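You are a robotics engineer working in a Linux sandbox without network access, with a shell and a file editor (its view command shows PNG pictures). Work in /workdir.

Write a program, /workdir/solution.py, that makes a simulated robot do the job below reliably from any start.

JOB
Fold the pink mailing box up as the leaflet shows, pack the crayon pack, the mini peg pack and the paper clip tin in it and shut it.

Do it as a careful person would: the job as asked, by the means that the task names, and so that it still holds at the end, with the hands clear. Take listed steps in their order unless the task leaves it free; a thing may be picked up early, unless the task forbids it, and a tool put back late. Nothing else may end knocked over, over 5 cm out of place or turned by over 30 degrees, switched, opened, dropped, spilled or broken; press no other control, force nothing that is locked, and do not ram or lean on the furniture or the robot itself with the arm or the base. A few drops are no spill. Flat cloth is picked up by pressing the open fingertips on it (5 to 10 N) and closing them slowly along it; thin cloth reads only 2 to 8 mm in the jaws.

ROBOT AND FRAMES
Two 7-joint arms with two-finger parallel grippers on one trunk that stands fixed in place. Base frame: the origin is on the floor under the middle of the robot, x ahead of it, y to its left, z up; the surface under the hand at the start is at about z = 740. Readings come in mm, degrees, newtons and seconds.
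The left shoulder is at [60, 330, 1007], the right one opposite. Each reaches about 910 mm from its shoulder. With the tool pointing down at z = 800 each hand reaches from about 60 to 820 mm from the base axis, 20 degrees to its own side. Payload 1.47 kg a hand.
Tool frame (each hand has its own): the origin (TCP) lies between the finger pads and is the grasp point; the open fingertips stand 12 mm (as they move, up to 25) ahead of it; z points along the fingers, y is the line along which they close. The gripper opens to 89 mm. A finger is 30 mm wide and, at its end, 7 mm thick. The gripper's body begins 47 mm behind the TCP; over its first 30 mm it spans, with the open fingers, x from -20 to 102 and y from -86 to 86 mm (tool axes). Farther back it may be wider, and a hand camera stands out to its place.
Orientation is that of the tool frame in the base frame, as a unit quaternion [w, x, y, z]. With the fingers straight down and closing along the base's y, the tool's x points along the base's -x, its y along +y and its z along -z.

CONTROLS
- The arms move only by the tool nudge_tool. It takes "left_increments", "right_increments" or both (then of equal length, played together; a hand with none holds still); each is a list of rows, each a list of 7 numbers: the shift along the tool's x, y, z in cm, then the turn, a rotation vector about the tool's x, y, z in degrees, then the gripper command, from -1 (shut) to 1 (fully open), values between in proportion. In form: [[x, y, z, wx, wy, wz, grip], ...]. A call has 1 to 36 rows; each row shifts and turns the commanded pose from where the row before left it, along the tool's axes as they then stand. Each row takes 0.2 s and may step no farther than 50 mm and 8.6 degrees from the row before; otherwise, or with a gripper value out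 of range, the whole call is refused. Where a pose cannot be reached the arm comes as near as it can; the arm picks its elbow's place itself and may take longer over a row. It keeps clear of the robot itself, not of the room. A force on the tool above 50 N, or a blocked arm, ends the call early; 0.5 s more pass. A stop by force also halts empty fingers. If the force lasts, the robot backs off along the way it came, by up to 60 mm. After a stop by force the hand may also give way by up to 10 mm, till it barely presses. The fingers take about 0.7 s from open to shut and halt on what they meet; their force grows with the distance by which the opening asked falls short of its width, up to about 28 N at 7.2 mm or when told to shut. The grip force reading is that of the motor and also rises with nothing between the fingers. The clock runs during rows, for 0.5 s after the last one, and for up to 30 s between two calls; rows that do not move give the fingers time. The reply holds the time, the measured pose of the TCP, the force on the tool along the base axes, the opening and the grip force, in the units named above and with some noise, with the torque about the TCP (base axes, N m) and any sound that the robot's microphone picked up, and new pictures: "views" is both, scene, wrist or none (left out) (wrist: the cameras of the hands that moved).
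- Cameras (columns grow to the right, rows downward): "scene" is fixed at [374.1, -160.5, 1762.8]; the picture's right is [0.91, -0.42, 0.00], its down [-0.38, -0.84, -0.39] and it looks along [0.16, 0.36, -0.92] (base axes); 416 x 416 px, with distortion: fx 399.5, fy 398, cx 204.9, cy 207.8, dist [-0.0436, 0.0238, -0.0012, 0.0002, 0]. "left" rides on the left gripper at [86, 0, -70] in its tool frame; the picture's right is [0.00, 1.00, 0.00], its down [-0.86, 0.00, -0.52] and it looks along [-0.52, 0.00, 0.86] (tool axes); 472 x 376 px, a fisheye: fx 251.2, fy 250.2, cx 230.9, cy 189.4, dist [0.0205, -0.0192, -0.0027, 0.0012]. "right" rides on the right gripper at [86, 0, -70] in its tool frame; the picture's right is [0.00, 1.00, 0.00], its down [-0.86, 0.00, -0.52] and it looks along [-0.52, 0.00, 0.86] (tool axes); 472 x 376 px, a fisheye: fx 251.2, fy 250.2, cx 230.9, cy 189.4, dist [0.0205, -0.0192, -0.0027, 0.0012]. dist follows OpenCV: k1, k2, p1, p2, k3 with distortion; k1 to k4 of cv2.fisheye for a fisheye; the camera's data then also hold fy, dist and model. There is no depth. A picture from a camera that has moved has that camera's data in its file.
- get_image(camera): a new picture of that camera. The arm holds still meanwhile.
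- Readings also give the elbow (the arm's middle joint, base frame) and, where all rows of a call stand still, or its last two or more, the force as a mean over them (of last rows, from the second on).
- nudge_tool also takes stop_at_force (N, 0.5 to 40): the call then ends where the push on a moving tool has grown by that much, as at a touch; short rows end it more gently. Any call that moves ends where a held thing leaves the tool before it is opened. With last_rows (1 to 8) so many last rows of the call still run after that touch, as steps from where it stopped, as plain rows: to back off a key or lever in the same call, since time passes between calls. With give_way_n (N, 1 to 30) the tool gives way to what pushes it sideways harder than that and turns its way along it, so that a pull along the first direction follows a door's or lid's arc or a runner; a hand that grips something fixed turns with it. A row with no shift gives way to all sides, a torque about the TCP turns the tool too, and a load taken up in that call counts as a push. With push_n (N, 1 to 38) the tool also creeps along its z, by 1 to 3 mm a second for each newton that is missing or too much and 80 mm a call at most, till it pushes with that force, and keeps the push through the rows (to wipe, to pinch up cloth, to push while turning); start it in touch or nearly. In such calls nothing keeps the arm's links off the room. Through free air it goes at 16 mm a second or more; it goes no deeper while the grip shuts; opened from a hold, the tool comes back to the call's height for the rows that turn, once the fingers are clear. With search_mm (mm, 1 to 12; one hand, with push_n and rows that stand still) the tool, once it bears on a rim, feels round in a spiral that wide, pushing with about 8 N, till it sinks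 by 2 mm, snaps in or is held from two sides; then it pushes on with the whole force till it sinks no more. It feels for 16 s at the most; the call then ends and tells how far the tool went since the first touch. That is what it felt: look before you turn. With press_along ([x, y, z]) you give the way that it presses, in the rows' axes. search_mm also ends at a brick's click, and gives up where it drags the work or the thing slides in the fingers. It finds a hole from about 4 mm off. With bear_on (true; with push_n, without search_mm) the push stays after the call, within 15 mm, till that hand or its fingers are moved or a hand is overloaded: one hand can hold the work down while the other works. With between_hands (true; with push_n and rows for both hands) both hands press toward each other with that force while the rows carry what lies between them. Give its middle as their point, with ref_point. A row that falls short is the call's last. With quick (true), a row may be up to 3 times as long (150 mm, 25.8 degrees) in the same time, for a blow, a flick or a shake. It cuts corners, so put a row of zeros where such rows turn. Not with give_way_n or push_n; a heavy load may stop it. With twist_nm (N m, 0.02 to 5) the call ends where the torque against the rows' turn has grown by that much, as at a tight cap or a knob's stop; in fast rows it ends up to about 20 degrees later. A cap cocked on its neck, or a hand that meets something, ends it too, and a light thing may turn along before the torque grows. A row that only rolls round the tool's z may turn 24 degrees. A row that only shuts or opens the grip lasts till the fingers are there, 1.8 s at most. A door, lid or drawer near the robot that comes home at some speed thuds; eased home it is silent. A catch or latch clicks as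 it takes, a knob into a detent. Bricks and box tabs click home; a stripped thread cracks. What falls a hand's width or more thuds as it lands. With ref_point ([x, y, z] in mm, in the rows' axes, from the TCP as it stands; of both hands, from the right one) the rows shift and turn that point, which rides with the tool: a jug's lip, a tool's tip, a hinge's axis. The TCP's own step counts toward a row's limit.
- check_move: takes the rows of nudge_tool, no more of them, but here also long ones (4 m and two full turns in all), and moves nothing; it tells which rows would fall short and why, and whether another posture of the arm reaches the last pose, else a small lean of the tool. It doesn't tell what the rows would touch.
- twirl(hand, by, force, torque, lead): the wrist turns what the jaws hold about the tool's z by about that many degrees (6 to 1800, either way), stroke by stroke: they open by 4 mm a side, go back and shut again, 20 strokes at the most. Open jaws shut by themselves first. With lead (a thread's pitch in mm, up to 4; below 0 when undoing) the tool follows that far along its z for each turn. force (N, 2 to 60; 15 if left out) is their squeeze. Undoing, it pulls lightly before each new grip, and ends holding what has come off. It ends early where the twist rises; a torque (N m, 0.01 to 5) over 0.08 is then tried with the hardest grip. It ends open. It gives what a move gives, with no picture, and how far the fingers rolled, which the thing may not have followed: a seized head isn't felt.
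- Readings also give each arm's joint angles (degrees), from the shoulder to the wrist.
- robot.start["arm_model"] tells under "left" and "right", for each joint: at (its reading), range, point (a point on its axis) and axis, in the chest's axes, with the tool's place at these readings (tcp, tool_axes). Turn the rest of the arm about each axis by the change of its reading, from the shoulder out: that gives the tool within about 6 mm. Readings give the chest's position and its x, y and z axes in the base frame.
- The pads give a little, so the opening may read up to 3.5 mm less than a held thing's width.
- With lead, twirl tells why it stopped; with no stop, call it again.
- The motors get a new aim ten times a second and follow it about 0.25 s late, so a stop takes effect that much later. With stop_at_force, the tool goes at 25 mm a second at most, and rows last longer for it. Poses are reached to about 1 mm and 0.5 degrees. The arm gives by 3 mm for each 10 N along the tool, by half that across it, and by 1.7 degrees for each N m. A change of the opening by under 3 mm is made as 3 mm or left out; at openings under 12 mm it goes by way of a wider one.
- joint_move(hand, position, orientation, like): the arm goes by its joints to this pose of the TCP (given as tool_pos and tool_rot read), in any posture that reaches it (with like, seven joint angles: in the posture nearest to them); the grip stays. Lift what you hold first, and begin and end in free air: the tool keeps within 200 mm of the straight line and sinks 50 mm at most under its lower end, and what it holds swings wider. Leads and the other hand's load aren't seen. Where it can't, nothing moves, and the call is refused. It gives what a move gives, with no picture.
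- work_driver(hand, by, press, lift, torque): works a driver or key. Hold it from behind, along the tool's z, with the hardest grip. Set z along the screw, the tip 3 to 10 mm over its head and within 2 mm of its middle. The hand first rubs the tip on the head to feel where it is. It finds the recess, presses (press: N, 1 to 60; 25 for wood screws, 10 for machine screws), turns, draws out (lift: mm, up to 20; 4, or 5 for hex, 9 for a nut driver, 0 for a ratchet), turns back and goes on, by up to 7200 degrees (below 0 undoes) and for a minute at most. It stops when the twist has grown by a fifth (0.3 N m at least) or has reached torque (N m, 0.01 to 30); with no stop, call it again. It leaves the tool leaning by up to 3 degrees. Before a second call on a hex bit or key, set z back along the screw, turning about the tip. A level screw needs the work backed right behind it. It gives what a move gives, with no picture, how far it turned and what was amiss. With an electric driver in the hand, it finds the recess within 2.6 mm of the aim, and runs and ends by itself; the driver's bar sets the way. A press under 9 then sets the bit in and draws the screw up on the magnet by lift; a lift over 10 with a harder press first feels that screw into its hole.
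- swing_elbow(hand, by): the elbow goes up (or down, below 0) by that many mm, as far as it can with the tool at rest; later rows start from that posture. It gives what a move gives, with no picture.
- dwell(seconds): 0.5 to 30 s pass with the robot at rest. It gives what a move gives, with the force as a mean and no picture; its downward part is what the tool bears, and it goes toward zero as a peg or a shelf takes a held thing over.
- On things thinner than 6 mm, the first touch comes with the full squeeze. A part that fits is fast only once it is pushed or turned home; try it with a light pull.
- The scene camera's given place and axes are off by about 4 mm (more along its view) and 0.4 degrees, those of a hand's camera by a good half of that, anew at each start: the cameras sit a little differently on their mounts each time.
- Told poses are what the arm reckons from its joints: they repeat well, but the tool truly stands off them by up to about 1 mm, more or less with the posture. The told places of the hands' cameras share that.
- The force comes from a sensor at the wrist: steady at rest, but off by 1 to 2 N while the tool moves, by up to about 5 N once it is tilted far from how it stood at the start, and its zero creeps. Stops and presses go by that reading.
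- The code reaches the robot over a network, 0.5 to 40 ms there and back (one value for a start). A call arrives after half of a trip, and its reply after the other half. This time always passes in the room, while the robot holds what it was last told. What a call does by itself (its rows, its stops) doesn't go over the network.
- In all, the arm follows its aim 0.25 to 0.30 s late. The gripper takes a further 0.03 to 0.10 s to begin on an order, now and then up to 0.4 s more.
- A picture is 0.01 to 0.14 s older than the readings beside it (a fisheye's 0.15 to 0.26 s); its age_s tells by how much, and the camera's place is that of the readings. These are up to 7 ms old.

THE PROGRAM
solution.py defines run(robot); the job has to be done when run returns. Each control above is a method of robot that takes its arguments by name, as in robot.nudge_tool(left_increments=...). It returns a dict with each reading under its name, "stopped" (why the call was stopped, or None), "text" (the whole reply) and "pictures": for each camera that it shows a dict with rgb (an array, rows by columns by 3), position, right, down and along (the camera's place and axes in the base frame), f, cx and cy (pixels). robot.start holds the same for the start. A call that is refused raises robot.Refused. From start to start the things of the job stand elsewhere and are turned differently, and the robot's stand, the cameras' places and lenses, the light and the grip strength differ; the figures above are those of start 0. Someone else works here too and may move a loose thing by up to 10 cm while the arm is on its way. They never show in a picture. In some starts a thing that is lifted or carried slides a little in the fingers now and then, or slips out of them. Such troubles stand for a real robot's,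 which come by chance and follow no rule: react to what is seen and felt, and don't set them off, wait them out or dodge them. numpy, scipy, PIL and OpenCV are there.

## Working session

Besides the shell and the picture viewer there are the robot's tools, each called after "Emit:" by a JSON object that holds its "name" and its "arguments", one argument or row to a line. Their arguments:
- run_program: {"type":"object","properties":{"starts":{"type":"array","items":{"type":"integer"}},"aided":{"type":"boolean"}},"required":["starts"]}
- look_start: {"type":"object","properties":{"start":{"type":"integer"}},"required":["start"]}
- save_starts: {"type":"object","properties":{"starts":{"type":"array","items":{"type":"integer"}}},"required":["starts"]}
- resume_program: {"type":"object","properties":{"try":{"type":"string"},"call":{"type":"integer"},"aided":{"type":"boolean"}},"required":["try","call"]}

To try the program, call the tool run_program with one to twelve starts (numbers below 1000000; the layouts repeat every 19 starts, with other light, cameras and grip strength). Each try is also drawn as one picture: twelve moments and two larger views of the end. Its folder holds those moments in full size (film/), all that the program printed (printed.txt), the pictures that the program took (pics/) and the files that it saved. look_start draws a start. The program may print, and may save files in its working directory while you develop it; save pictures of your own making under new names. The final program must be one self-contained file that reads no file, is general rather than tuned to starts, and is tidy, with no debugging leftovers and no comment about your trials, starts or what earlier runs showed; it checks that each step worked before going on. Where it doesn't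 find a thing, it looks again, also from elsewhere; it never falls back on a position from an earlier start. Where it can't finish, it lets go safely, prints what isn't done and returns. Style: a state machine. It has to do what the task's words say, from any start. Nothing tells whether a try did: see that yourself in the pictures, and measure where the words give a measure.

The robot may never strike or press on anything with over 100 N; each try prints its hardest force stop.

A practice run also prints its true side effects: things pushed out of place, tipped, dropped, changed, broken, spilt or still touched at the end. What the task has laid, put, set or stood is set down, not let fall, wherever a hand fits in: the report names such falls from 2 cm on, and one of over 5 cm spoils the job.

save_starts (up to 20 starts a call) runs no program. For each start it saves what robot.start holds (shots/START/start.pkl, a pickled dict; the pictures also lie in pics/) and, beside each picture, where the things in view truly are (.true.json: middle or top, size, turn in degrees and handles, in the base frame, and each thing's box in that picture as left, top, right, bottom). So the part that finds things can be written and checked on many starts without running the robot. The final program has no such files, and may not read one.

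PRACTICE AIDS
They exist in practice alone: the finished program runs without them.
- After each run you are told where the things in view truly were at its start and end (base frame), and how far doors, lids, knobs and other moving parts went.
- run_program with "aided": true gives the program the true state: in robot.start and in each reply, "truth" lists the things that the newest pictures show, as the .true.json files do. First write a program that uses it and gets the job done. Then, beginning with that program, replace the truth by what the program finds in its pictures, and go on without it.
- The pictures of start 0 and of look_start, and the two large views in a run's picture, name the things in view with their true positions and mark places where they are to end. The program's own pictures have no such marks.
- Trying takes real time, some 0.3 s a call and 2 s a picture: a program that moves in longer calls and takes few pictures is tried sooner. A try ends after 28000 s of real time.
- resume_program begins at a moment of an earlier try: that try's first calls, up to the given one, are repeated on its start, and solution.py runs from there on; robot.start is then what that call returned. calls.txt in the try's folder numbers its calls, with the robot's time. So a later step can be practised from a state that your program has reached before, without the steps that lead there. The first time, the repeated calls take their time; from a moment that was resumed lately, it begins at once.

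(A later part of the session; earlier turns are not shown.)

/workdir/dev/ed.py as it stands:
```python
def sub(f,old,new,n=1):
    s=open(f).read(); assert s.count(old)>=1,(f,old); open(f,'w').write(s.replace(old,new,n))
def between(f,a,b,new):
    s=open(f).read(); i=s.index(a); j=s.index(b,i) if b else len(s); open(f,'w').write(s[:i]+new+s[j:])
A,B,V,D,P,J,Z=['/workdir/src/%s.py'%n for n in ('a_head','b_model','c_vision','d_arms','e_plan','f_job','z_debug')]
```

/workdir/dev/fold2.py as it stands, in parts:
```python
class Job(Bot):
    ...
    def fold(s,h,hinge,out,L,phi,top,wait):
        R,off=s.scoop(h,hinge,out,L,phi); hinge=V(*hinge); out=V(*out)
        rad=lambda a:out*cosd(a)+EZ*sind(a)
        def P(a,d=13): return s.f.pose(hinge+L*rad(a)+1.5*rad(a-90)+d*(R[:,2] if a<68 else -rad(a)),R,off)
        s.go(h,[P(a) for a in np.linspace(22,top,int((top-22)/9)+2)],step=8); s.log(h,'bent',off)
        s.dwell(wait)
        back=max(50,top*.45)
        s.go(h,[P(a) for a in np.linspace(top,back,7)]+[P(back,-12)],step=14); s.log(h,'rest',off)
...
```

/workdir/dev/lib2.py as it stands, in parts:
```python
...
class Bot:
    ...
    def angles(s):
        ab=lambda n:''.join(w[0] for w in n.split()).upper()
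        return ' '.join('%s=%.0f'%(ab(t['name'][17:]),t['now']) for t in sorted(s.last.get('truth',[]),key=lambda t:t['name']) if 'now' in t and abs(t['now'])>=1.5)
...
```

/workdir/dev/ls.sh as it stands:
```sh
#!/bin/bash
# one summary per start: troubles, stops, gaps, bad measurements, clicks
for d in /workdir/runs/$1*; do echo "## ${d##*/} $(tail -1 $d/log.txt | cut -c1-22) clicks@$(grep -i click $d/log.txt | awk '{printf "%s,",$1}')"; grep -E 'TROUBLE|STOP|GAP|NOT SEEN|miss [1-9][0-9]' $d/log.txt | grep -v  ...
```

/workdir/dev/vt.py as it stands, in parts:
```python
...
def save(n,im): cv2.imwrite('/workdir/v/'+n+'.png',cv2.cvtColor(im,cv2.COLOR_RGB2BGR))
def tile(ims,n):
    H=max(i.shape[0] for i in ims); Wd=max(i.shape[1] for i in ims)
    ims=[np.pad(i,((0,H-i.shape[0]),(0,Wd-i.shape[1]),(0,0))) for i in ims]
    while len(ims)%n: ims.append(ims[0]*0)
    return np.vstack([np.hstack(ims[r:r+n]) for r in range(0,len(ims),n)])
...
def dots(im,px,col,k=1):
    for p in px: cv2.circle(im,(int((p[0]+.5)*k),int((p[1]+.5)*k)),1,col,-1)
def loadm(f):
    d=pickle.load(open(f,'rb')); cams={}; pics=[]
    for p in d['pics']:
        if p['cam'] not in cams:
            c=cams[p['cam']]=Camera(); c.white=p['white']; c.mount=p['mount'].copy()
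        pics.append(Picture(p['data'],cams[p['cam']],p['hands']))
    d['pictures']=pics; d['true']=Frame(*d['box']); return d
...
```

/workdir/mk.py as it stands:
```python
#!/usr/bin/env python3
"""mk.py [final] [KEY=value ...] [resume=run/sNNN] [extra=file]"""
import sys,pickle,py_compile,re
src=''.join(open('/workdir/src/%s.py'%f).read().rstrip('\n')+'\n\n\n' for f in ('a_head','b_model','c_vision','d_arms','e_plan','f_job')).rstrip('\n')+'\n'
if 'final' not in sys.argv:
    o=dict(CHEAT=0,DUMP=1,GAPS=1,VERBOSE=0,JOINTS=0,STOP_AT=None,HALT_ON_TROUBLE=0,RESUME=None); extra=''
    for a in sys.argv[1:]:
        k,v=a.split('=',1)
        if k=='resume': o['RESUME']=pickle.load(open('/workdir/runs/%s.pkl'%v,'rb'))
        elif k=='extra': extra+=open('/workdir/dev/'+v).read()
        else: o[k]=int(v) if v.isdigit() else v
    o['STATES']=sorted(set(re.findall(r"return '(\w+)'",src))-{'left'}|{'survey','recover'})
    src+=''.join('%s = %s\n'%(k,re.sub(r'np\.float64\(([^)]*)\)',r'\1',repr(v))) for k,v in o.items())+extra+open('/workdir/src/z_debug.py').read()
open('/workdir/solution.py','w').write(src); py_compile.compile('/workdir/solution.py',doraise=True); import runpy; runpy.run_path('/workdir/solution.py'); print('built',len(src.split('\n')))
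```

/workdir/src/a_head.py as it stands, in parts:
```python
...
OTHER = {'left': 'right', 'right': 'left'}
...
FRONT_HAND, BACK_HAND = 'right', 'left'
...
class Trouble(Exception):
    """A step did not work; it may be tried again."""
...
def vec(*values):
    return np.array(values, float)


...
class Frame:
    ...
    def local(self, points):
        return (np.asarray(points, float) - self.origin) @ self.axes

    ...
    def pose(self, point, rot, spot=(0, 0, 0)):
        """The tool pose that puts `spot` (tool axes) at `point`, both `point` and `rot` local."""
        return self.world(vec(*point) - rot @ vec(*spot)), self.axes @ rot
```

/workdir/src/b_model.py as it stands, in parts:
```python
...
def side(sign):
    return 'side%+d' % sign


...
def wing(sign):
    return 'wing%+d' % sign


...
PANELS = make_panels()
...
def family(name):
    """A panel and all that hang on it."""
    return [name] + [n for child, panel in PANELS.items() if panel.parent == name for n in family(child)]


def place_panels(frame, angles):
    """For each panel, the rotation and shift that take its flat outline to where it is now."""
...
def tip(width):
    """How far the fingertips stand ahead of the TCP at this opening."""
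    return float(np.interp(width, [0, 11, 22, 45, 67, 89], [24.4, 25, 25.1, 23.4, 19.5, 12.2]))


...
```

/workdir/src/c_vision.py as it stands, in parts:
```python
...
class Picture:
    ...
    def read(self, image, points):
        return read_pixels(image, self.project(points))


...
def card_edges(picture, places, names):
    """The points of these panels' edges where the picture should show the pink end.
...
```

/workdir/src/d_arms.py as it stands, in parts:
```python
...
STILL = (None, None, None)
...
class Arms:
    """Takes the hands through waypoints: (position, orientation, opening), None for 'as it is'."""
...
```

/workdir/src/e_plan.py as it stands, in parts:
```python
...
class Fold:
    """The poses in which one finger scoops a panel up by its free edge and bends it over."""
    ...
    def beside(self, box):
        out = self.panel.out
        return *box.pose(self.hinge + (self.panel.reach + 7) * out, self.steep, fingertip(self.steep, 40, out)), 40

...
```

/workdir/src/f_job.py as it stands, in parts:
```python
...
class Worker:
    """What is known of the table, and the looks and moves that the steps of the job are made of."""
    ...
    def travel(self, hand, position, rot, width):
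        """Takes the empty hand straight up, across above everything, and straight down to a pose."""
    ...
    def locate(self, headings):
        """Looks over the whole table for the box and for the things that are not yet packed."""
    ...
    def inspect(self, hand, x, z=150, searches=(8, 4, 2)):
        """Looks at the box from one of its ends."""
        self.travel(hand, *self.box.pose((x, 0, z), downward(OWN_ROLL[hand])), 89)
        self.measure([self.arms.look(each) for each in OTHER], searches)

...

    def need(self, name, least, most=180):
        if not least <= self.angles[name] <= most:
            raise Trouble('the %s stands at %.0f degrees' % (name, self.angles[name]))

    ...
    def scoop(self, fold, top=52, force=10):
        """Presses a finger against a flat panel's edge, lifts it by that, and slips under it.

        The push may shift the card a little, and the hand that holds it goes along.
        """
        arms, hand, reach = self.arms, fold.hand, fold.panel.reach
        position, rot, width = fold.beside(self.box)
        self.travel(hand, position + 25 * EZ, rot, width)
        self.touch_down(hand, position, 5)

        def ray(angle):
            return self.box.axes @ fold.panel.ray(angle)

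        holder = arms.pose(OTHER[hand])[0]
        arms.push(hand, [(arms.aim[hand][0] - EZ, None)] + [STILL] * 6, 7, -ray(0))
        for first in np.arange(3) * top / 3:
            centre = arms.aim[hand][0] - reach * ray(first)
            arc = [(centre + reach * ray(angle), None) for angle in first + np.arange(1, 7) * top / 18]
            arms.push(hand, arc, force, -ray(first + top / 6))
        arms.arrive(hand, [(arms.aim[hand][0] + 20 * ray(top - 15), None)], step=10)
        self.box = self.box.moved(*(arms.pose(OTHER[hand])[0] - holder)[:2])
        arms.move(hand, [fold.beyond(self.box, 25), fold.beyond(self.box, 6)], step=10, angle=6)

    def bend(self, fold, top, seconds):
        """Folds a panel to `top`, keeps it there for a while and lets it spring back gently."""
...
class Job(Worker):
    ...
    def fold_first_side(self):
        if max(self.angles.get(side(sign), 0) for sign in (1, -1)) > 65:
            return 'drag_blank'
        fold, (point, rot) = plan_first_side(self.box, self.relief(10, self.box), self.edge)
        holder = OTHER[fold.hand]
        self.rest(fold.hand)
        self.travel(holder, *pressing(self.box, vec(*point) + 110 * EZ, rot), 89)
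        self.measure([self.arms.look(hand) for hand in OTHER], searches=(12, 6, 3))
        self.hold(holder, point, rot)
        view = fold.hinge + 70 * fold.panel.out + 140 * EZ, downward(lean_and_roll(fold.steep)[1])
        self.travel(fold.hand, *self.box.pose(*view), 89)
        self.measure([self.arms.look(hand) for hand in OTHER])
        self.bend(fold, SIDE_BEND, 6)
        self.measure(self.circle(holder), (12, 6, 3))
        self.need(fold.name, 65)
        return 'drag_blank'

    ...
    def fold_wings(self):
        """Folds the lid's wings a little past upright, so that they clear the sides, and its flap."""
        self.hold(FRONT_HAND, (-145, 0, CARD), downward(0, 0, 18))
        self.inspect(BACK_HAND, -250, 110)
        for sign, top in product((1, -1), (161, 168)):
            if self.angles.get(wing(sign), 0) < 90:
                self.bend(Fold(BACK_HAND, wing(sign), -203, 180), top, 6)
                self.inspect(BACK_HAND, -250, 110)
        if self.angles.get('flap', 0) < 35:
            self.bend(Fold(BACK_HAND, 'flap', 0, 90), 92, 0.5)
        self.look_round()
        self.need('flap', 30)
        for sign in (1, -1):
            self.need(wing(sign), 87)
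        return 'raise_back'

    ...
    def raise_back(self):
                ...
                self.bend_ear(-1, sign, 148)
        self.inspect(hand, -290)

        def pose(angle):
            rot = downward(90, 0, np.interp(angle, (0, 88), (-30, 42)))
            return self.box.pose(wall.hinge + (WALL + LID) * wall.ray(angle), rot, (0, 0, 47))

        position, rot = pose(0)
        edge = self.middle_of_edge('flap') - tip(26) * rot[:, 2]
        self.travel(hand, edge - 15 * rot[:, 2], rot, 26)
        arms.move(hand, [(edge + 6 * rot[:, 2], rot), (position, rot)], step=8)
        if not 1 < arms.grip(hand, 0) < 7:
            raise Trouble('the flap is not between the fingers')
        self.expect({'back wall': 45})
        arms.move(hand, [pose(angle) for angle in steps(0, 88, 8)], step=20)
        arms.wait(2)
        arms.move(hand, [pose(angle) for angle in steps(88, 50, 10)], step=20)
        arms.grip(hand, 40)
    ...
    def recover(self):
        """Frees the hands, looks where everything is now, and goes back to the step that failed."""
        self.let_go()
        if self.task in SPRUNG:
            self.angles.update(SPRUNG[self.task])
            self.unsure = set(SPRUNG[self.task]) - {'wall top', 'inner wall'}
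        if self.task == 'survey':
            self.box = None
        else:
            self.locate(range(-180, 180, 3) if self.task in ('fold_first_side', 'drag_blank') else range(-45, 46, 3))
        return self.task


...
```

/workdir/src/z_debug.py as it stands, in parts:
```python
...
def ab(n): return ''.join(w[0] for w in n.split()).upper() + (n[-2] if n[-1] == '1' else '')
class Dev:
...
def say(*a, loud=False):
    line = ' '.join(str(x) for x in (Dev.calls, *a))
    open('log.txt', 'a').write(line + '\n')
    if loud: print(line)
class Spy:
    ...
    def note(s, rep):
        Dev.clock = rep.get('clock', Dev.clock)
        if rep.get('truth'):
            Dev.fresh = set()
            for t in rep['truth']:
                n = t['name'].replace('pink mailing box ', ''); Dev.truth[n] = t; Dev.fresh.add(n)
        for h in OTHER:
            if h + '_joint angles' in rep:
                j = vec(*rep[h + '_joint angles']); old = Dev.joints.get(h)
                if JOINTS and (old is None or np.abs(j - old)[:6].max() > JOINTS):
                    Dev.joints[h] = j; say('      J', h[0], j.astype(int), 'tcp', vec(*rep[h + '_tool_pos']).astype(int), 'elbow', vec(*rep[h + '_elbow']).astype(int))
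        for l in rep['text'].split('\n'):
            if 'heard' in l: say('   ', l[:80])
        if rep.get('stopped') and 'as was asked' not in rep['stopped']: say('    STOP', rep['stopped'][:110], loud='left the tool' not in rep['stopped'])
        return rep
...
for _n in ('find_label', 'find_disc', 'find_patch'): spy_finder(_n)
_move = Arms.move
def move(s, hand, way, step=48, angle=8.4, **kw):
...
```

Emit:
{"name": "run_program", "arguments": {
  "starts": [32,20,21,22,23,24],
  "aided": true
}}

```text
start 32: the program ran to its end; ended at 797 s after 383 calls; force stops 0; side effects: none; picture: runs/078_start32/film.png
truly, at the start (base frame, mm): pink mailing box middle [467.0, -1.0, 741.0], turned 107.0 degrees; crayon pack middle [670.0, -227.0, 748.0], turned -103.0 degrees; pink mailing box inside top [466.0, -1.0, 743.0], turned 107.0 degrees; mini peg pack middle [730.0, 276.0, 748.0], turned -81.0 degrees; paper clip tin middle [743.0, -54.0, 748.0], turned 173.0 degrees; pink mailing box left back ear middle [411.0, -136.0, 741.0], turned to 0.0 degrees (shut 90.0, open 0.0); pink mailing box right front ear middle [524.0, 134.0, 741.0], turned to -0.0 degrees (shut 90.0, open 0.0); pink mailing box left side middle [500.0, -109.0, 741.0], turned to -0.0 degrees (shut 90.0, open 0.0); pink mailing box left lid wing middle [320.0, -151.0, 741.0], turned to 0.0 degrees (shut 90.0, open 0.0); pink mailing box back wall middle [378.0, -28.0, 741.0], turned to -0.0 degrees (shut 90.0, open 0.0); pink mailing box left front ear middle [588.0, -83.0, 741.0], turned to -0.0 degrees (shut 90.0, open 0.0); pink mailing box right side middle [435.0, 107.0, 741.0], turned to -0.0 degrees (shut 90.0, open 0.0); pink mailing box lid middle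 [294.0, -53.0, 741.0], turned to -0.0 degrees (shut 90.0, open 0.0); pink mailing box inner wall middle [614.0, 43.0, 741.0], turned to -0.0 degrees (shut 90.0, open 0.0); pink mailing box wall top middle [585.0, 34.0, 741.0], turned to -0.0 degrees (shut 90.0, open 0.0); pink mailing box front wall middle [557.0, 26.0, 741.0], turned to -0.0 degrees (shut 90.0, open 0.0)
truly, at the end (base frame, mm): pink mailing box middle [479.0, -50.0, 741.0], turned 1.0 degrees; pink mailing box wall top middle [480.0, -114.0, 795.0], turned to 78.3 degrees (shut 90.0, open 0.0); pink mailing box front wall middle [480.0, -117.0, 768.0], turned to 89.6 degrees (shut 90.0, open 0.0); pink mailing box inner wall middle [480.0, -110.0, 770.0], turned to 100.8 degrees (shut 90.0, open 0.0); pink mailing box lid flap middle [480.0, -105.0, 768.0], turned to 85.5 degrees (shut 90.0, open 0.0); pink mailing box right front ear middle [537.0, -113.0, 768.0], turned to 89.6 degrees (shut 90.0, open 0.0); pink mailing box lid middle [479.0, -43.0, 792.0], turned to 94.3 degrees (shut 90.0, open 0.0); pink mailing box left side middle [393.0, -51.0, 768.0], turned to 89.6 degrees (shut 90.0, open 0.0); pink mailing box right lid wing middle [560.0, -44.0, 773.0], turned to 93.8 degrees (shut 90.0, open 0.0); pink mailing box right side middle [565.0, -49.0, 768.0], turned to 90.8 degrees (shut 90.0, open 0.0); pink mailing box back wall middle [478.0, 18.0, 768.0], turned to 87.7 degrees (shut 90.0, open 0.0); pink mailing box right back ear middle [535.0, 14.0, 768.0], turned to 89.5 degrees (shut 90.0, open 0.0)
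truly, parts that move: pink mailing box left back ear turns from 90 (shut) to 0 (open) degrees: 0 at the start, -2.8 to 158.6 on the way, 89.5 at the end; pink mailing box right front ear turns from 90 (shut) to 0 (open) degrees: -0 at the start, -4.5 to 146.9 on the way, 89.6 at the end; pink mailing box left side turns from 90 (shut) to 0 (open) degrees: -0 at the start, -0 to 135.9 on the way, 89.6 at the end; pink mailing box left lid wing turns from 90 (shut) to 0 (open) degrees: 0 at the start, 0 to 157.9 on the way, 91.9 at the end; pink mailing box back wall turns from 90 (shut) to 0 (open) degrees: -0 at the start, -1.5 to 90.6 on the way, 87.7 at the end; pink mailing box left front ear turns from 90 (shut) to 0 (open) degrees: -0 at the start, -2.8 to 148.4 on the way, 89.6 at the end; pink mailing box right side turns from 90 (shut) to 0 (open) degrees: -0 at the start, -0 to 136.8 on the way, 90.8 at the end; pink mailing box lid turns from 90 (shut) to 0 (open) degrees: -0 at the start, -0.4 to 94.3 on the way, 94.3 at the end
The box is folded, packed and shut.
383 END finish t=796 S+=91 S-=90 FE+=90 FE-=90 BE+=90 BE-=90 W+=94 W-=92 F=86 L=94 BW=88 FW=90 WT=78 IW=101

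start 20: the program ran to its end; ended at 786 s after 379 calls; force stops 0; side effects: none; picture: runs/078_start20/film.png
truly, at the start (base frame, mm): pink mailing box middle [503.0, 45.0, 741.0], turned 84.0 degrees; crayon pack middle [651.0, -227.0, 748.0], turned 111.0 degrees; pink mailing box inside top [501.0, 45.0, 743.0], turned 84.0 degrees; mini peg pack middle [633.0, 335.0, 748.0], turned -12.0 degrees; paper clip tin middle [834.0, -315.0, 748.0], turned -79.0 degrees; pink mailing box right front ear middle [607.0, 147.0, 741.0], turned to -0.0 degrees (shut 90.0, open 0.0); pink mailing box right side middle [515.0, 157.0, 741.0], turned to -0.0 degrees (shut 90.0, open 0.0); box leaflet middle [817.0, 74.0, 873.0], turned -82.0 degrees; pink mailing box front wall middle [596.0, 35.0, 741.0], turned to -0.0 degrees (shut 90.0, open 0.0); pink mailing box right back ear middle [423.0, 167.0, 741.0], turned to 0.0 degrees (shut 90.0, open 0.0); pink mailing box wall top middle [625.0, 32.0, 741.0], turned to -0.0 degrees (shut 90.0, open 0.0); pink mailing box inner wall middle [655.0, 28.0, 741.0], turned to -0.0 degrees (shut 90.0, open 0.0); pink mailing box left side middle [491.0, -68.0, 741.0], turned to -0.0 degrees (shut 90.0, open 0.0); pink mailing box left front ear middle [583.0, -77.0, 741.0], turned to -0.0 degrees (shut 90.0, open 0.0); pink mailing box left back ear middle [399.0, -58.0, 741.0], turned to 0.0 degrees (shut 90.0, open 0.0); pink mailing box back wall middle [410.0, 55.0, 741.0], turned to -0.0 degrees (shut 90.0, open 0.0)
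truly, at the end (base frame, mm): pink mailing box middle [477.0, -52.0, 741.0], turned -2.0 degrees; pink mailing box wall top middle [476.0, -115.0, 795.0], turned to 77.8 degrees (shut 90.0, open 0.0); pink mailing box front wall middle [476.0, -119.0, 768.0], turned to 89.6 degrees (shut 90.0, open 0.0); pink mailing box inner wall middle [476.0, -111.0, 770.0], turned to 101.3 degrees (shut 90.0, open 0.0); pink mailing box lid flap middle [476.0, -107.0, 771.0], turned to 86.8 degrees (shut 90.0, open 0.0); pink mailing box right front ear middle [532.0, -117.0, 768.0], turned to 89.6 degrees (shut 90.0, open 0.0); pink mailing box lid middle [477.0, -45.0, 794.0], turned to 93.0 degrees (shut 90.0, open 0.0); pink mailing box left lid wing middle [396.0, -45.0, 774.0], turned to 92.9 degrees (shut 90.0, open 0.0); pink mailing box left side middle [391.0, -49.0, 768.0], turned to 89.4 degrees (shut 90.0, open 0.0); pink mailing box right lid wing middle [559.0, -50.0, 774.0], turned to 92.1 degrees (shut 90.0, open 0.0); pink mailing box right side middle [563.0, -54.0, 768.0], turned to 90.6 degrees (shut 90.0, open 0.0); pink mailing box back wall middle [479.0, 16.0, 768.0], turned to 87.7 degrees (shut 90.0, open 0.0); pink mailing box right back ear middle [536.0, 10.0, 768.0], turned to 89.5 degrees (shut 90.0, open 0.0)
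truly, parts that move: pink mailing box right front ear turns from 90 (shut) to 0 (open) degrees: -0 at the start, -3.3 to 147.3 on the way, 89.6 at the end; pink mailing box right side turns from 90 (shut) to 0 (open) degrees: -0 at the start, -0 to 136.1 on the way, 90.6 at the end; pink mailing box front wall turns from 90 (shut) to 0 (open) degrees: -0 at the start, -0.2 to 91 on the way, 89.6 at the end; pink mailing box right back ear turns from 90 (shut) to 0 (open) degrees: 0 at the start, -3.2 to 156.7 on the way, 89.5 at the end; pink mailing box wall top turns from 90 (shut) to 0 (open) degrees: -0 at the start, -0 to 80.3 on the way, 77.8 at the end; pink mailing box inner wall turns from 90 (shut) to 0 (open) degrees: -0 at the start, -0 to 138.9 on the way, 101.3 at the end; pink mailing box left side turns from 90 (shut) to 0 (open) degrees: -0 at the start, -0 to 136.9 on the way, 89.4 at the end; pink mailing box left front ear turns from 90 (shut) to 0 (open) degrees: -0 at the start, -4.6 to 146.4 on the way, 89.6 at the end
The box is folded, packed and shut.
379 END finish t=785 S+=91 S-=89 FE+=90 FE-=90 BE+=90 BE-=90 W+=92 W-=93 F=87 L=93 BW=88 FW=90 WT=78 IW=101

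start 21: the program ran to its end; ended at 933 s after 451 calls; force stops 0; side effects: none; picture: runs/078_start21/film.png
truly, at the start (base frame, mm): pink mailing box middle [573.0, 132.0, 741.0], turned 7.0 degrees; crayon pack middle [728.0, -230.0, 748.0], turned -30.0 degrees; pink mailing box inside top [573.0, 134.0, 743.0], turned 7.0 degrees; mini peg pack middle [802.0, 112.0, 748.0], turned 176.0 degrees; paper clip tin middle [769.0, -43.0, 748.0], turned 158.0 degrees; pink mailing box back wall middle [561.0, 225.0, 741.0], turned to -0.0 degrees (shut 90.0, open 0.0); pink mailing box lid middle [550.0, 312.0, 741.0], turned to -0.0 degrees (shut 90.0, open 0.0); pink mailing box right lid wing middle [651.0, 328.0, 741.0], turned to 0.0 degrees (shut 90.0, open 0.0); pink mailing box right back ear middle [674.0, 238.0, 741.0], turned to 0.0 degrees (shut 90.0, open 0.0); pink mailing box left lid wing middle [449.0, 303.0, 741.0], turned to 0.0 degrees (shut 90.0, open 0.0); pink mailing box left back ear middle [449.0, 210.0, 741.0], turned to 0.0 degrees (shut 90.0, open 0.0); pink mailing box lid flap middle [540.0, 395.0, 741.0], turned to 0.0 degrees (shut 90.0, open 0.0); pink mailing box right side middle [685.0, 146.0, 741.0], turned to -0.0 degrees (shut 90.0, open 0.0); pink mailing box left side middle [461.0, 118.0, 741.0], turned to -0.0 degrees (shut 90.0, open 0.0); pink mailing box front wall middle [584.0, 40.0, 741.0], turned to -0.0 degrees (shut 90.0, open 0.0); pink mailing box right front ear middle [696.0, 54.0, 741.0], turned to -0.0 degrees (shut 90.0, open 0.0)
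truly, at the end (base frame, mm): pink mailing box middle [479.0, -55.0, 741.0], turned -1.0 degrees; pink mailing box wall top middle [477.0, -118.0, 795.0], turned to 77.8 degrees (shut 90.0, open 0.0); pink mailing box front wall middle [477.0, -121.0, 768.0], turned to 89.6 degrees (shut 90.0, open 0.0); pink mailing box inner wall middle [477.0, -114.0, 770.0], turned to 101.3 degrees (shut 90.0, open 0.0); pink mailing box lid flap middle [477.0, -110.0, 772.0], turned to 87.1 degrees (shut 90.0, open 0.0); pink mailing box right front ear middle [534.0, -119.0, 768.0], turned to 89.6 degrees (shut 90.0, open 0.0); pink mailing box lid middle [479.0, -48.0, 794.0], turned to 92.7 degrees (shut 90.0, open 0.0); pink mailing box left lid wing middle [397.0, -48.0, 774.0], turned to 90.2 degrees (shut 90.0, open 0.0); pink mailing box left side middle [392.0, -53.0, 768.0], turned to 89.3 degrees (shut 90.0, open 0.0); pink mailing box right lid wing middle [560.0, -52.0, 774.0], turned to 93.6 degrees (shut 90.0, open 0.0); pink mailing box right side middle [565.0, -57.0, 768.0], turned to 90.3 degrees (shut 90.0, open 0.0); pink mailing box back wall middle [480.0, 13.0, 768.0], turned to 87.6 degrees (shut 90.0, open 0.0); pink mailing box right back ear middle [537.0, 7.0, 768.0], turned to 89.5 degrees (shut 90.0, open 0.0)
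truly, parts that move: pink mailing box back wall turns from 90 (shut) to 0 (open) degrees: -0 at the start, -1.4 to 90.5 on the way, 87.6 at the end; pink mailing box lid turns from 90 (shut) to 0 (open) degrees: -0 at the start, -0.5 to 92.7 on the way, 92.7 at the end; pink mailing box right lid wing turns from 90 (shut) to 0 (open) degrees: 0 at the start, 0 to 160.8 on the way, 93.6 at the end; pink mailing box right back ear turns from 90 (shut) to 0 (open) degrees: 0 at the start, -3 to 157 on the way, 89.5 at the end; pink mailing box left lid wing turns from 90 (shut) to 0 (open) degrees: 0 at the start, 0 to 154.9 on the way, 90.2 at the end; pink mailing box left back ear turns from 90 (shut) to 0 (open) degrees: 0 at the start, -2.8 to 157.6 on the way, 89.7 at the end; pink mailing box lid flap turns from 90 (shut) to 0 (open) degrees: 0 at the start, 0 to 128 on the way, 87.1 at the end; pink mailing box right side turns from 90 (shut) to 0 (open) degrees: -0 at the start, -0 to 136 on the way, 90.3 at the end
Could not fold the wings and the flap: the flap stands at 0 degrees.
Could not raise the back wall: the flap is not between the fingers.
The box is folded, packed and shut.
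451 END finish t=933 S+=90 S-=89 FE+=90 FE-=90 BE+=90 BE-=90 W+=94 W-=90 F=87 L=93 BW=88 FW=90 WT=78 IW=101

start 22: the program ran to its end; ended at 804 s after 381 calls; force stops 0; side effects: none; picture: runs/078_start22/film.png
truly, at the start (base frame, mm): pink mailing box middle [575.0, -142.0, 741.0], turned 92.0 degrees; crayon pack middle [505.0, -380.0, 748.0], turned -167.0 degrees; pink mailing box inside top [573.0, -142.0, 743.0], turned 92.0 degrees; mini peg pack middle [512.0, 80.0, 748.0], turned 168.0 degrees; paper clip tin middle [637.0, -360.0, 748.0], turned 62.0 degrees; pink mailing box right lid wing middle [387.0, -48.0, 741.0], turned to 0.0 degrees (shut 90.0, open 0.0); pink mailing box right back ear middle [478.0, -33.0, 741.0], turned to 0.0 degrees (shut 90.0, open 0.0); pink mailing box lid middle [394.0, -149.0, 741.0], turned to -0.0 degrees (shut 90.0, open 0.0); pink mailing box left lid wing middle [394.0, -251.0, 741.0], turned to 0.0 degrees (shut 90.0, open 0.0); pink mailing box right side middle [571.0, -29.0, 741.0], turned to -0.0 degrees (shut 90.0, open 0.0); pink mailing box left back ear middle [486.0, -259.0, 741.0], turned to 0.0 degrees (shut 90.0, open 0.0); pink mailing box back wall middle [482.0, -146.0, 741.0], turned to -0.0 degrees (shut 90.0, open 0.0); pink mailing box lid flap middle [310.0, -152.0, 741.0], turned to 0.0 degrees (shut 90.0, open 0.0); pink mailing box left side middle [579.0, -255.0, 741.0], turned to -0.0 degrees (shut 90.0, open 0.0); pink mailing box right front ear middle [663.0, -26.0, 741.0], turned to -0.0 degrees (shut 90.0, open 0.0); pink mailing box left front ear middle [671.0, -252.0, 741.0], turned to -0.0 degrees (shut 90.0, open 0.0)
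truly, at the end (base frame, mm): pink mailing box middle [480.0, -51.0, 741.0], turned 2.0 degrees; pink mailing box wall top middle [482.0, -114.0, 795.0], turned to 78.7 degrees (shut 90.0, open 0.0); pink mailing box front wall middle [482.0, -117.0, 768.0], turned to 89.6 degrees (shut 90.0, open 0.0); pink mailing box inner wall middle [482.0, -110.0, 770.0], turned to 100.4 degrees (shut 90.0, open 0.0); pink mailing box lid flap middle [482.0, -106.0, 768.0], turned to 85.3 degrees (shut 90.0, open 0.0); pink mailing box right front ear middle [539.0, -112.0, 768.0], turned to 89.6 degrees (shut 90.0, open 0.0); pink mailing box lid middle [480.0, -43.0, 792.0], turned to 94.5 degrees (shut 90.0, open 0.0); pink mailing box left side middle [394.0, -53.0, 768.0], turned to 90.5 degrees (shut 90.0, open 0.0); pink mailing box left lid wing middle [399.0, -48.0, 772.0], turned to 92.5 degrees (shut 90.0, open 0.0); pink mailing box right lid wing middle [561.0, -43.0, 772.0], turned to 91.5 degrees (shut 90.0, open 0.0); pink mailing box right side middle [566.0, -48.0, 768.0], turned to 89.7 degrees (shut 90.0, open 0.0); pink mailing box back wall middle [478.0, 17.0, 768.0], turned to 87.8 degrees (shut 90.0, open 0.0); pink mailing box right back ear middle [535.0, 15.0, 768.0], turned to 89.7 degrees (shut 90.0, open 0.0)
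truly, parts that move: pink mailing box right lid wing turns from 90 (shut) to 0 (open) degrees: 0 at the start, 0 to 157.9 on the way, 91.5 at the end; pink mailing box right back ear turns from 90 (shut) to 0 (open) degrees: 0 at the start, -2 to 155.8 on the way, 89.7 at the end; pink mailing box lid turns from 90 (shut) to 0 (open) degrees: -0 at the start, -0.3 to 94.5 on the way, 94.5 at the end; pink mailing box left lid wing turns from 90 (shut) to 0 (open) degrees: 0 at the start, 0 to 158.7 on the way, 92.5 at the end; pink mailing box right side turns from 90 (shut) to 0 (open) degrees: -0 at the start, -0 to 135.4 on the way, 89.7 at the end; pink mailing box left back ear turns from 90 (shut) to 0 (open) degrees: 0 at the start, -3.2 to 157.9 on the way, 89.5 at the end; pink mailing box back wall turns from 90 (shut) to 0 (open) degrees: -0 at the start, -1.3 to 90.5 on the way, 87.8 at the end; pink mailing box lid flap turns from 90 (shut) to 0 (open) degrees: 0 at the start, 0 to 106.9 on the way, 85.3 at the end
The box is folded, packed and shut.
381 END finish t=803 S+=90 S-=90 FE+=90 FE-=90 BE+=90 BE-=90 W+=92 W-=92 F=85 L=94 BW=88 FW=90 WT=79 IW=100

start 23: the program ran to its end; ended at 841 s after 412 calls; force stops 1, the hardest at 50 N; side effects: none; picture: runs/078_start23/film.png
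truly, at the start (base frame, mm): pink mailing box middle [529.0, 113.0, 741.0], turned 58.0 degrees; crayon pack middle [619.0, -254.0, 748.0], turned -44.0 degrees; pink mailing box inside top [527.0, 114.0, 743.0], turned 58.0 degrees; mini peg pack middle [781.0, 269.0, 748.0], turned -28.0 degrees; paper clip tin middle [505.0, -256.0, 748.0], turned 33.0 degrees; pink mailing box right back ear middle [509.0, 258.0, 741.0], turned to 0.0 degrees (shut 90.0, open 0.0); pink mailing box right lid wing middle [425.0, 296.0, 741.0], turned to 0.0 degrees (shut 90.0, open 0.0); pink mailing box back wall middle [449.0, 162.0, 741.0], turned to -0.0 degrees (shut 90.0, open 0.0); pink mailing box lid middle [374.0, 208.0, 741.0], turned to -0.0 degrees (shut 90.0, open 0.0); pink mailing box right side middle [588.0, 209.0, 741.0], turned to -0.0 degrees (shut 90.0, open 0.0); pink mailing box lid flap middle [303.0, 251.0, 741.0], turned to 0.0 degrees (shut 90.0, open 0.0); pink mailing box left lid wing middle [318.0, 123.0, 741.0], turned to 0.0 degrees (shut 90.0, open 0.0); pink mailing box left back ear middle [391.0, 65.0, 741.0], turned to 0.0 degrees (shut 90.0, open 0.0); pink mailing box right front ear middle [667.0, 161.0, 741.0], turned to -0.0 degrees (shut 90.0, open 0.0); pink mailing box front wall middle [608.0, 64.0, 741.0], turned to -0.0 degrees (shut 90.0, open 0.0); pink mailing box left side middle [469.0, 16.0, 741.0], turned to -0.0 degrees (shut 90.0, open 0.0)
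truly, at the end (base frame, mm): pink mailing box middle [486.0, -54.0, 741.0], turned -1.0 degrees; pink mailing box wall top middle [484.0, -118.0, 795.0], turned to 78.2 degrees (shut 90.0, open 0.0); pink mailing box front wall middle [484.0, -121.0, 768.0], turned to 89.6 degrees (shut 90.0, open 0.0); pink mailing box inner wall middle [484.0, -114.0, 770.0], turned to 100.9 degrees (shut 90.0, open 0.0); pink mailing box lid flap middle [485.0, -110.0, 771.0], turned to 86.7 degrees (shut 90.0, open 0.0); pink mailing box right front ear middle [542.0, -119.0, 768.0], turned to 89.6 degrees (shut 90.0, open 0.0); pink mailing box lid middle [486.0, -47.0, 794.0], turned to 93.1 degrees (shut 90.0, open 0.0); pink mailing box left lid wing middle [405.0, -48.0, 774.0], turned to 93.8 degrees (shut 90.0, open 0.0); pink mailing box left side middle [399.0, -52.0, 768.0], turned to 89.4 degrees (shut 90.0, open 0.0); pink mailing box right lid wing middle [568.0, -52.0, 774.0], turned to 90.2 degrees (shut 90.0, open 0.0); pink mailing box right side middle [572.0, -57.0, 768.0], turned to 89.8 degrees (shut 90.0, open 0.0); pink mailing box back wall middle [488.0, 13.0, 768.0], turned to 87.7 degrees (shut 90.0, open 0.0); pink mailing box right back ear middle [545.0, 8.0, 768.0], turned to 89.5 degrees (shut 90.0, open 0.0)
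truly, parts that move: pink mailing box right back ear turns from 90 (shut) to 0 (open) degrees: 0 at the start, -0.7 to 156.7 on the way, 89.5 at the end; pink mailing box right lid wing turns from 90 (shut) to 0 (open) degrees: 0 at the start, 0 to 154.9 on the way, 90.2 at the end; pink mailing box back wall turns from 90 (shut) to 0 (open) degrees: -0 at the start, -1.5 to 90.5 on the way, 87.7 at the end; pink mailing box lid turns from 90 (shut) to 0 (open) degrees: -0 at the start, -0.3 to 93.1 on the way, 93.1 at the end; pink mailing box right side turns from 90 (shut) to 0 (open) degrees: -0 at the start, -0 to 134.6 on the way, 89.8 at the end; pink mailing box lid flap turns from 90 (shut) to 0 (open) degrees: 0 at the start, 0 to 109 on the way, 86.7 at the end; pink mailing box left lid wing turns from 90 (shut) to 0 (open) degrees: 0 at the start, 0 to 161.4 on the way, 93.8 at the end; pink mailing box left back ear turns from 90 (shut) to 0 (open) degrees: 0 at the start, -4.1 to 156.1 on the way, 89.7 at the end
172     STOP stopped in row 9 (right hand): the force on the tool passed its limit at 50 N (the readings are from after the
Could not raise the front wall: stopped in row 9 (right hand): the force on the tool passed its limit at 50 N (the readings are from after the stop); the commanded pose is now the measured one.
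The box is folded, packed and shut.
412 END finish t=841 S+=90 S-=89 FE+=90 FE-=90 BE+=90 BE-=90 W+=90 W-=94 F=87 L=93 BW=88 FW=90 WT=78 IW=101

start 24: the program ran to its end; ended at 831 s after 393 calls; force stops 0; side effects: none; picture: runs/078_start24/film.png
truly, at the start (base frame, mm): pink mailing box middle [603.0, 44.0, 741.0], turned 75.0 degrees; crayon pack middle [783.0, -307.0, 748.0], turned -25.0 degrees; pink mailing box inside top [602.0, 44.0, 743.0], turned 75.0 degrees; mini peg pack middle [622.0, 288.0, 748.0], turned -5.0 degrees; paper clip tin middle [566.0, -181.0, 748.0], turned -94.0 degrees; pink mailing box right lid wing middle [451.0, 189.0, 741.0], turned to 0.0 degrees (shut 90.0, open 0.0); pink mailing box right back ear middle [543.0, 177.0, 741.0], turned to 0.0 degrees (shut 90.0, open 0.0); pink mailing box lid middle [428.0, 90.0, 741.0], turned to -0.0 degrees (shut 90.0, open 0.0); pink mailing box back wall middle [513.0, 68.0, 741.0], turned to -0.0 degrees (shut 90.0, open 0.0); pink mailing box right side middle [632.0, 153.0, 741.0], turned to -0.0 degrees (shut 90.0, open 0.0); pink mailing box lid flap middle [347.0, 112.0, 741.0], turned to 0.0 degrees (shut 90.0, open 0.0); pink mailing box left lid wing middle [399.0, -7.0, 741.0], turned to 0.0 degrees (shut 90.0, open 0.0); pink mailing box left back ear middle [485.0, -42.0, 741.0], turned to 0.0 degrees (shut 90.0, open 0.0); pink mailing box right front ear middle [722.0, 129.0, 741.0], turned to -0.0 degrees (shut 90.0, open 0.0); pink mailing box left side middle [574.0, -65.0, 741.0], turned to -0.0 degrees (shut 90.0, open 0.0); pink mailing box front wall middle [693.0, 20.0, 741.0], turned to -0.0 degrees (shut 90.0, open 0.0)
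truly, at the end (base frame, mm): pink mailing box middle [479.0, -53.0, 741.0], turned 0.0 degrees; pink mailing box wall top middle [479.0, -117.0, 795.0], turned to 77.6 degrees (shut 90.0, open 0.0); pink mailing box front wall middle [479.0, -120.0, 768.0], turned to 89.6 degrees (shut 90.0, open 0.0); pink mailing box inner wall middle [479.0, -113.0, 770.0], turned to 101.4 degrees (shut 90.0, open 0.0); pink mailing box lid flap middle [479.0, -109.0, 772.0], turned to 87.1 degrees (shut 90.0, open 0.0); pink mailing box right front ear middle [536.0, -117.0, 768.0], turned to 89.6 degrees (shut 90.0, open 0.0); pink mailing box lid middle [479.0, -46.0, 794.0], turned to 92.7 degrees (shut 90.0, open 0.0); pink mailing box left side middle [393.0, -53.0, 768.0], turned to 90.7 degrees (shut 90.0, open 0.0); pink mailing box right lid wing middle [560.0, -50.0, 774.0], turned to 93.0 degrees (shut 90.0, open 0.0); pink mailing box right side middle [566.0, -54.0, 768.0], turned to 89.3 degrees (shut 90.0, open 0.0); pink mailing box back wall middle [479.0, 14.0, 768.0], turned to 87.6 degrees (shut 90.0, open 0.0); pink mailing box right back ear middle [537.0, 10.0, 768.0], turned to 89.6 degrees (shut 90.0, open 0.0)
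truly, parts that move: pink mailing box right lid wing turns from 90 (shut) to 0 (open) degrees: 0 at the start, 0 to 159.6 on the way, 93 at the end; pink mailing box right back ear turns from 90 (shut) to 0 (open) degrees: 0 at the start, -1.7 to 165.3 on the way, 89.6 at the end; pink mailing box lid turns from 90 (shut) to 0 (open) degrees: -0 at the start, -0.4 to 92.7 on the way, 92.7 at the end; pink mailing box back wall turns from 90 (shut) to 0 (open) degrees: -0 at the start, -1.5 to 90.5 on the way, 87.6 at the end; pink mailing box right side turns from 90 (shut) to 0 (open) degrees: -0 at the start, -0 to 135.2 on the way, 89.3 at the end; pink mailing box lid flap turns from 90 (shut) to 0 (open) degrees: 0 at the start, 0 to 111.6 on the way, 87.1 at the end; pink mailing box left lid wing turns from 90 (shut) to 0 (open) degrees: 0 at the start, 0 to 159.1 on the way, 92.9 at the end; pink mailing box left back ear turns from 90 (shut) to 0 (open) degrees: 0 at the start, -2.9 to 156.9 on the way, 89.5 at the end
The box is folded, packed and shut.
393 END finish t=830 S+=89 S-=91 FE+=90 FE-=90 BE+=90 BE-=90 W+=93 W-=93 F=87 L=93 BW=88 FW=90 WT=78 IW=101
```

```bash
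cd /workdir; dev/ls.sh 078
```

```text
## 078_start20 379 END finish t=785 S clicks@204,
191 STOP stopped in row 2 (right hand): the held thing left the tool; the commanded pose is now the measured one
## 078_start21 451 END finish t=933 S clicks@204,
190 STOP stopped in row 2 (right hand): the held thing left the tool; the commanded pose is now the measured one
268 TROUBLE fold_wings the flap stands at 0 degrees
292 GAP left 6
293 GAP left -4
294 GAP left -1
295 GAP left 8
## 078_start22 381 END finish t=803 S clicks@216,
201 STOP stopped in row 2 (right hand): the held thing left the tool; the commanded pose is now the measured one
## 078_start23 412 END finish t=841 S clicks@239,
172 STOP stopped in row 9 (right hand): the force on the tool passed its limit at 50 N (the readings are from after the
172 TROUBLE raise_front stopped in row 9 (right hand): the force on the tool passed its limit at 50 N (the readings are 
223 STOP stopped in row 2 (right hand): the held thing left the tool; the commanded pose is now the measured one
225 STOP stopped in row 2 (right hand): the held thing left the tool; the commanded pose is now the measured one
226 STOP stopped in row 1 (right hand): the held thing left the tool; the commanded pose is now the measured one
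350 look mini p label 0.50 miss 12 err [ 1.1 -0.9] 0 in box [-318.8 245.5 8. ] tilt 0
## 078_start24 393 END finish t=830 S clicks@215,
200 STOP stopped in row 3 (right hand): the held thing left the tool; the commanded pose is now the measured one
## 078_start32 383 END finish t=796 S clicks@206,
76 far paper label 0.21 NOT SEEN err [-3. -3.5] 0 in box [ 17. 282.5 8. ] tilt 0
```

```bash
cd /workdir; awk '$1>=245 && $1<=345' runs/078_start21/log.txt | sed -E 's/ +/ /g; s/S\+=.*IW=[0-9]+//' | cut -c1-150 | head -32; echo; awk '$1>=155 && $1<=175' runs/078_start23/log.txt | sed -E 's/ +/ /g' | cut -c1-170 | head; sed -n '/^16[0-9] /p;/^17[0-3] /p' runs/078_start23/calls.txt | tr '\n' ';'
```

```text
250 m22 err [-0.2 1. 1.2] moved [-0.1 -0. ] -1.5 BE- 99/89 W- 101/91 
264 r [-131.8 -6.4 37.2] off 23 F [ 0.5 -0.1 0. ] w 0.0 
264 [44, 31, -1, 111, 30, 27, 108] reach 186 
268 m23 err [-0.2 -0.7 0.2] moved [ 2.7 -5.1] -1.0 F 0/46 
268 TROUBLE fold_wings the flap stands at 0 degrees
268 == recover t=562 
278 m24 err [-2.1 -1.6 -0.1] moved [-3.8 0.2] -0.2 F -0/46 
278 == fold_wings t=576 
287 m25 err [-2.6 -2.1 -0.8] moved [-0.5 3.7] 0.2 BE- 95/89 F 0/46 
292 GAP left 6
293 GAP left -4
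294 GAP left -1
295 GAP left 8
305 m26 err [-0.1 -0.5 0.1] moved [3.7 0.8] 0.8 BE+ 94/89 F 30/64 
305 == raise_back t=632 
312 m27 err [0.1 0.3 0.2] moved [0.1 0.6] -0.1 BE+ 95/89 F 32/64 
315 m28 err [ 0.1 -0.2 0.4] moved [ 0. -0.3] -0.3 BE+ 89/89 BE- 90/89 F 34/64 
318 m29 err [-0. 0.9 0.3] moved [-0.2 0.2] -0.3 F 37/64 
321 TROUBLE raise_back the flap is not between the fingers
321 == recover t=656 
331 m30 err [-2.1 -1.5 -0.3] moved [-0.3 2.4] -0.3 BE- 93/89 F 36/64 
331 far paper label 0.22 NOT SEEN err [-1.5 -2. ] 0 in box [ -7.7 294. 8. ] tilt 0
334 look paper label 0.46 miss 2 err [-0.5 0. ] 0 in box [ -7.7 294. 8. ] tilt 0
334 == raise_back t=687 
341 m31 err [-0.1 0.4 0.1] moved [1.6 1.5] 0.3 F 36/64 
344 m32 err [-0.3 -0.7 0. ] moved [ 0.2 -0.4] -0.0 BE+ 89/89 BE- 91/89 F 43/64 

161 m15 err [0.3 0.7 0.2] moved [-0.3 -0. ] -0.1 BE- 90/91 
161 == raise_front t=344 S+=66 S-=69 FE+=86 FE-=85 BE+=91 BE-=91
171 m16 err [ 0.8 -1.1 1.1] moved [2. 3.1] -0.3 
172 STOP stopped in row 9 (right hand): the force on the tool passed its limit at 50 N (the readings are from after the
172 TROUBLE raise_front stopped in row 9 (right hand): the force on the tool passed its limit at 50 N (the readings are from after the stop); the commanded pose is now th
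172 == recover t=361 S+=64 S-=71 FE+=86 FE-=85 BE+=91 BE-=91
160 344.4 s get_image;161 344.4 s get_image;162 346.7 s nudge_tool;163 349.7 s nudge_tool;164 351.8 s nudge_tool;165 352.7 s nudge_tool;166 354.1 s nudge_tool;167 355.5 s nudge_tool;168 356.8 s nudge_tool;169 359.2 s nudge_tool;170 359.2 s get_image;171 359.2 s get_image;172 361.9 s nudge_tool;173 363.4 s nudge_tool;
```

```bash
cd /workdir; cat > dev/vm.py <<'E'
exec(open('/workdir/dev/vt.py').read())
ims=[]
for f in sys.argv[2:]:
    d=loadm('/workdir/runs/'+f+'.pkl')
    for p in d['pictures']:
        im=np.asarray(p.data['rgb']).copy(); o,fl,px,n=card_edges(p,place_panels(d['true'],d['angles']),family(sys.argv[1]) if sys.argv[1]!='all' else list(PANELS)); dots(im,px,(0,255,0)); ims.append(im)
save('a',tile(ims,3 if len(ims)!=4 else 2))
E
python3 dev/vm.py flap 078_start21/m23 078_start21/m29 078_start20/m23; python3 - <<'E'
import re
exec(open('/workdir/dev/ed.py').read())
sub(Z,"say('    STOP', rep['stopped'][:110], loud='left the tool' not in rep['stopped'])","say('    STOP', rep['stopped'][:70], *(('|', *[x for h in OTHER for x in (h[0], Dev.job.box.local(vec(*rep[h + '_tool_pos'])).astype(int), (vec(*rep[h + '_contact_force']) @ Dev.job.box.axes).astype(int), rep[h + '_width'])]) if 'left the tool' not in rep['stopped'] and Dev.job.box else ()))")
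E
```

```text
(no output)
```

View /workdir/v/a.png

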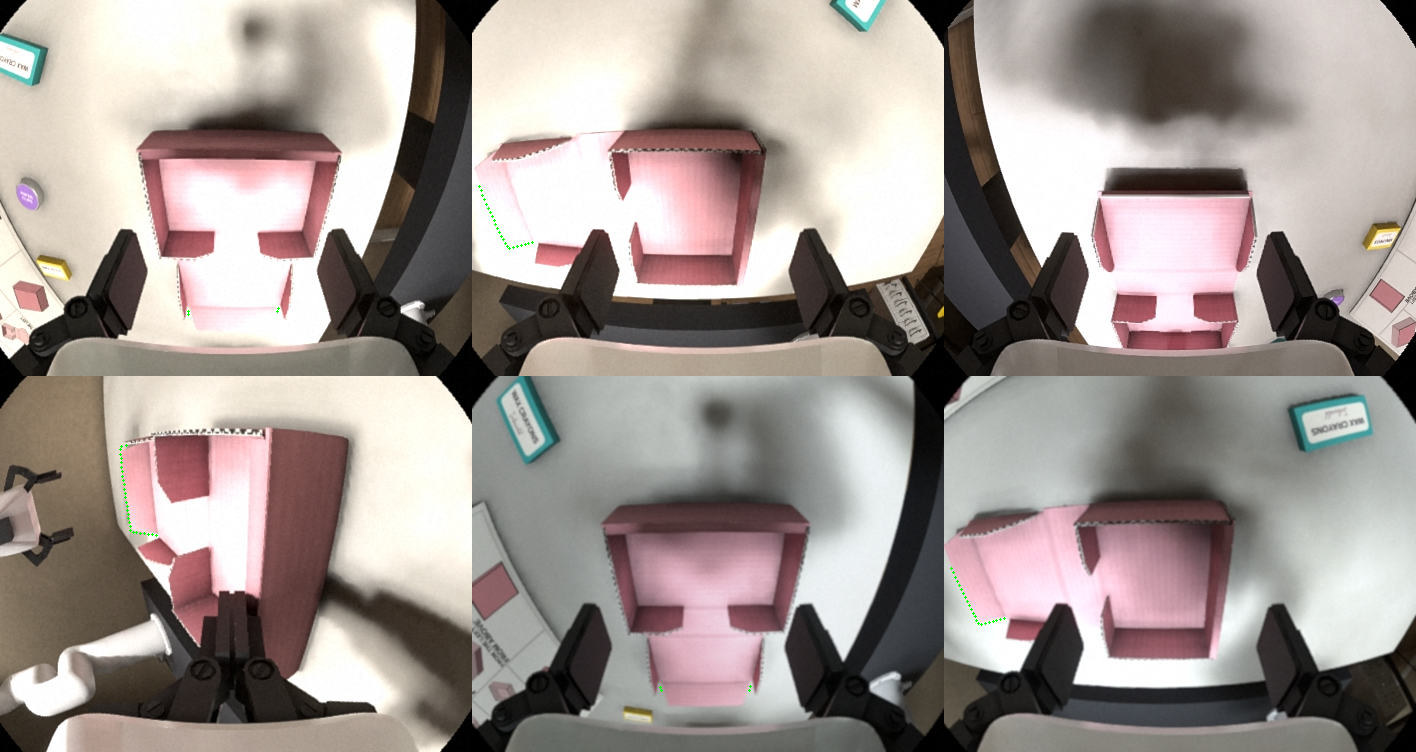

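```bash
cd /workdir; cat > /tmp/e.py <<'E'
exec(open('/workdir/dev/ed.py').read())
sub(J,'''        if not least <= self.angles[name] <= most:
''','''        if self.angles[name] < least:
            self.unsure.add(name)
''')
sub(J,"def need(self, name, least, most=180):","def need(self, name, least):")
sub(J,'''[STILL] * 6, 7, -ray(0))
''','''[STILL] * 6, 7, -ray(0))
        if (position - arms.pose(hand)[0]) @ ray(0) > 18:
            raise Trouble('the finger misses the edge of the %s' % fold.name)
''')
between(J,"        if self.angles.get('flap', 0) < 35:","        return 'raise_back'","""        if self.angles.get('flap', 0) < 35:
            self.bend(Fold(BACK_HAND, 'flap', 0, 90), 92, 0.5)
            self.inspect(BACK_HAND, -210)
        for name, least in (('flap', 30), (wing(1), 87), (wing(-1), 87)):
            self.need(name, least)
""")
sub(J,"tip(26) * rot[:, 2]\n        self.travel(hand, edge - 15 * rot[:, 2], rot, 26)","tip(32) * rot[:, 2]\n        self.travel(hand, edge - 15 * rot[:, 2], rot, 32)")
sub(J,'''        if self.task == 'survey':
            self.box = None
        else:
            self.locate(range(-180, 180, 3) if self.task in ('fold_first_side', 'drag_blank') else range(-45, 46, 3))
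''','''        doubtful = set(self.unsure)
        if self.task == 'survey':
            self.box = None
        else:
            self.locate(range(-180, 180, 3) if self.task in ('fold_first_side', 'drag_blank') else range(-45, 46, 3))
        self.unsure = doubtful
''')
sub(J,"""        if max(self.angles.get(side(sign), 0) for sign in (1, -1)) > 65:""","""        if max(self.angles.get(side(sign), 0) for sign in (1, -1)) > 65:""")
sub(Z,"_move = Arms.move","""_scoop = Worker.scoop
def scoop(s, fold, *a):
    p = s.arms.push; first = []
    def push(hand, *b, **k):
        p(hand, *b, **k)
        if not first: first.append(1); say('  scoop', ab(fold.name), '%.1f' % ((fold.beside(s.box)[0] - s.arms.pose(hand)[0]) @ s.box.axes @ fold.panel.ray(0)))
    s.arms.push = push
    try: _scoop(s, fold, *a)
    finally: del s.arms.push
Worker.scoop = scoop
_move = Arms.move""")
E
python3 /tmp/e.py; ./mk.py resume=078_start23/s161 STOP_AT=pack JOINTS=25
```

```text
built 1919
```

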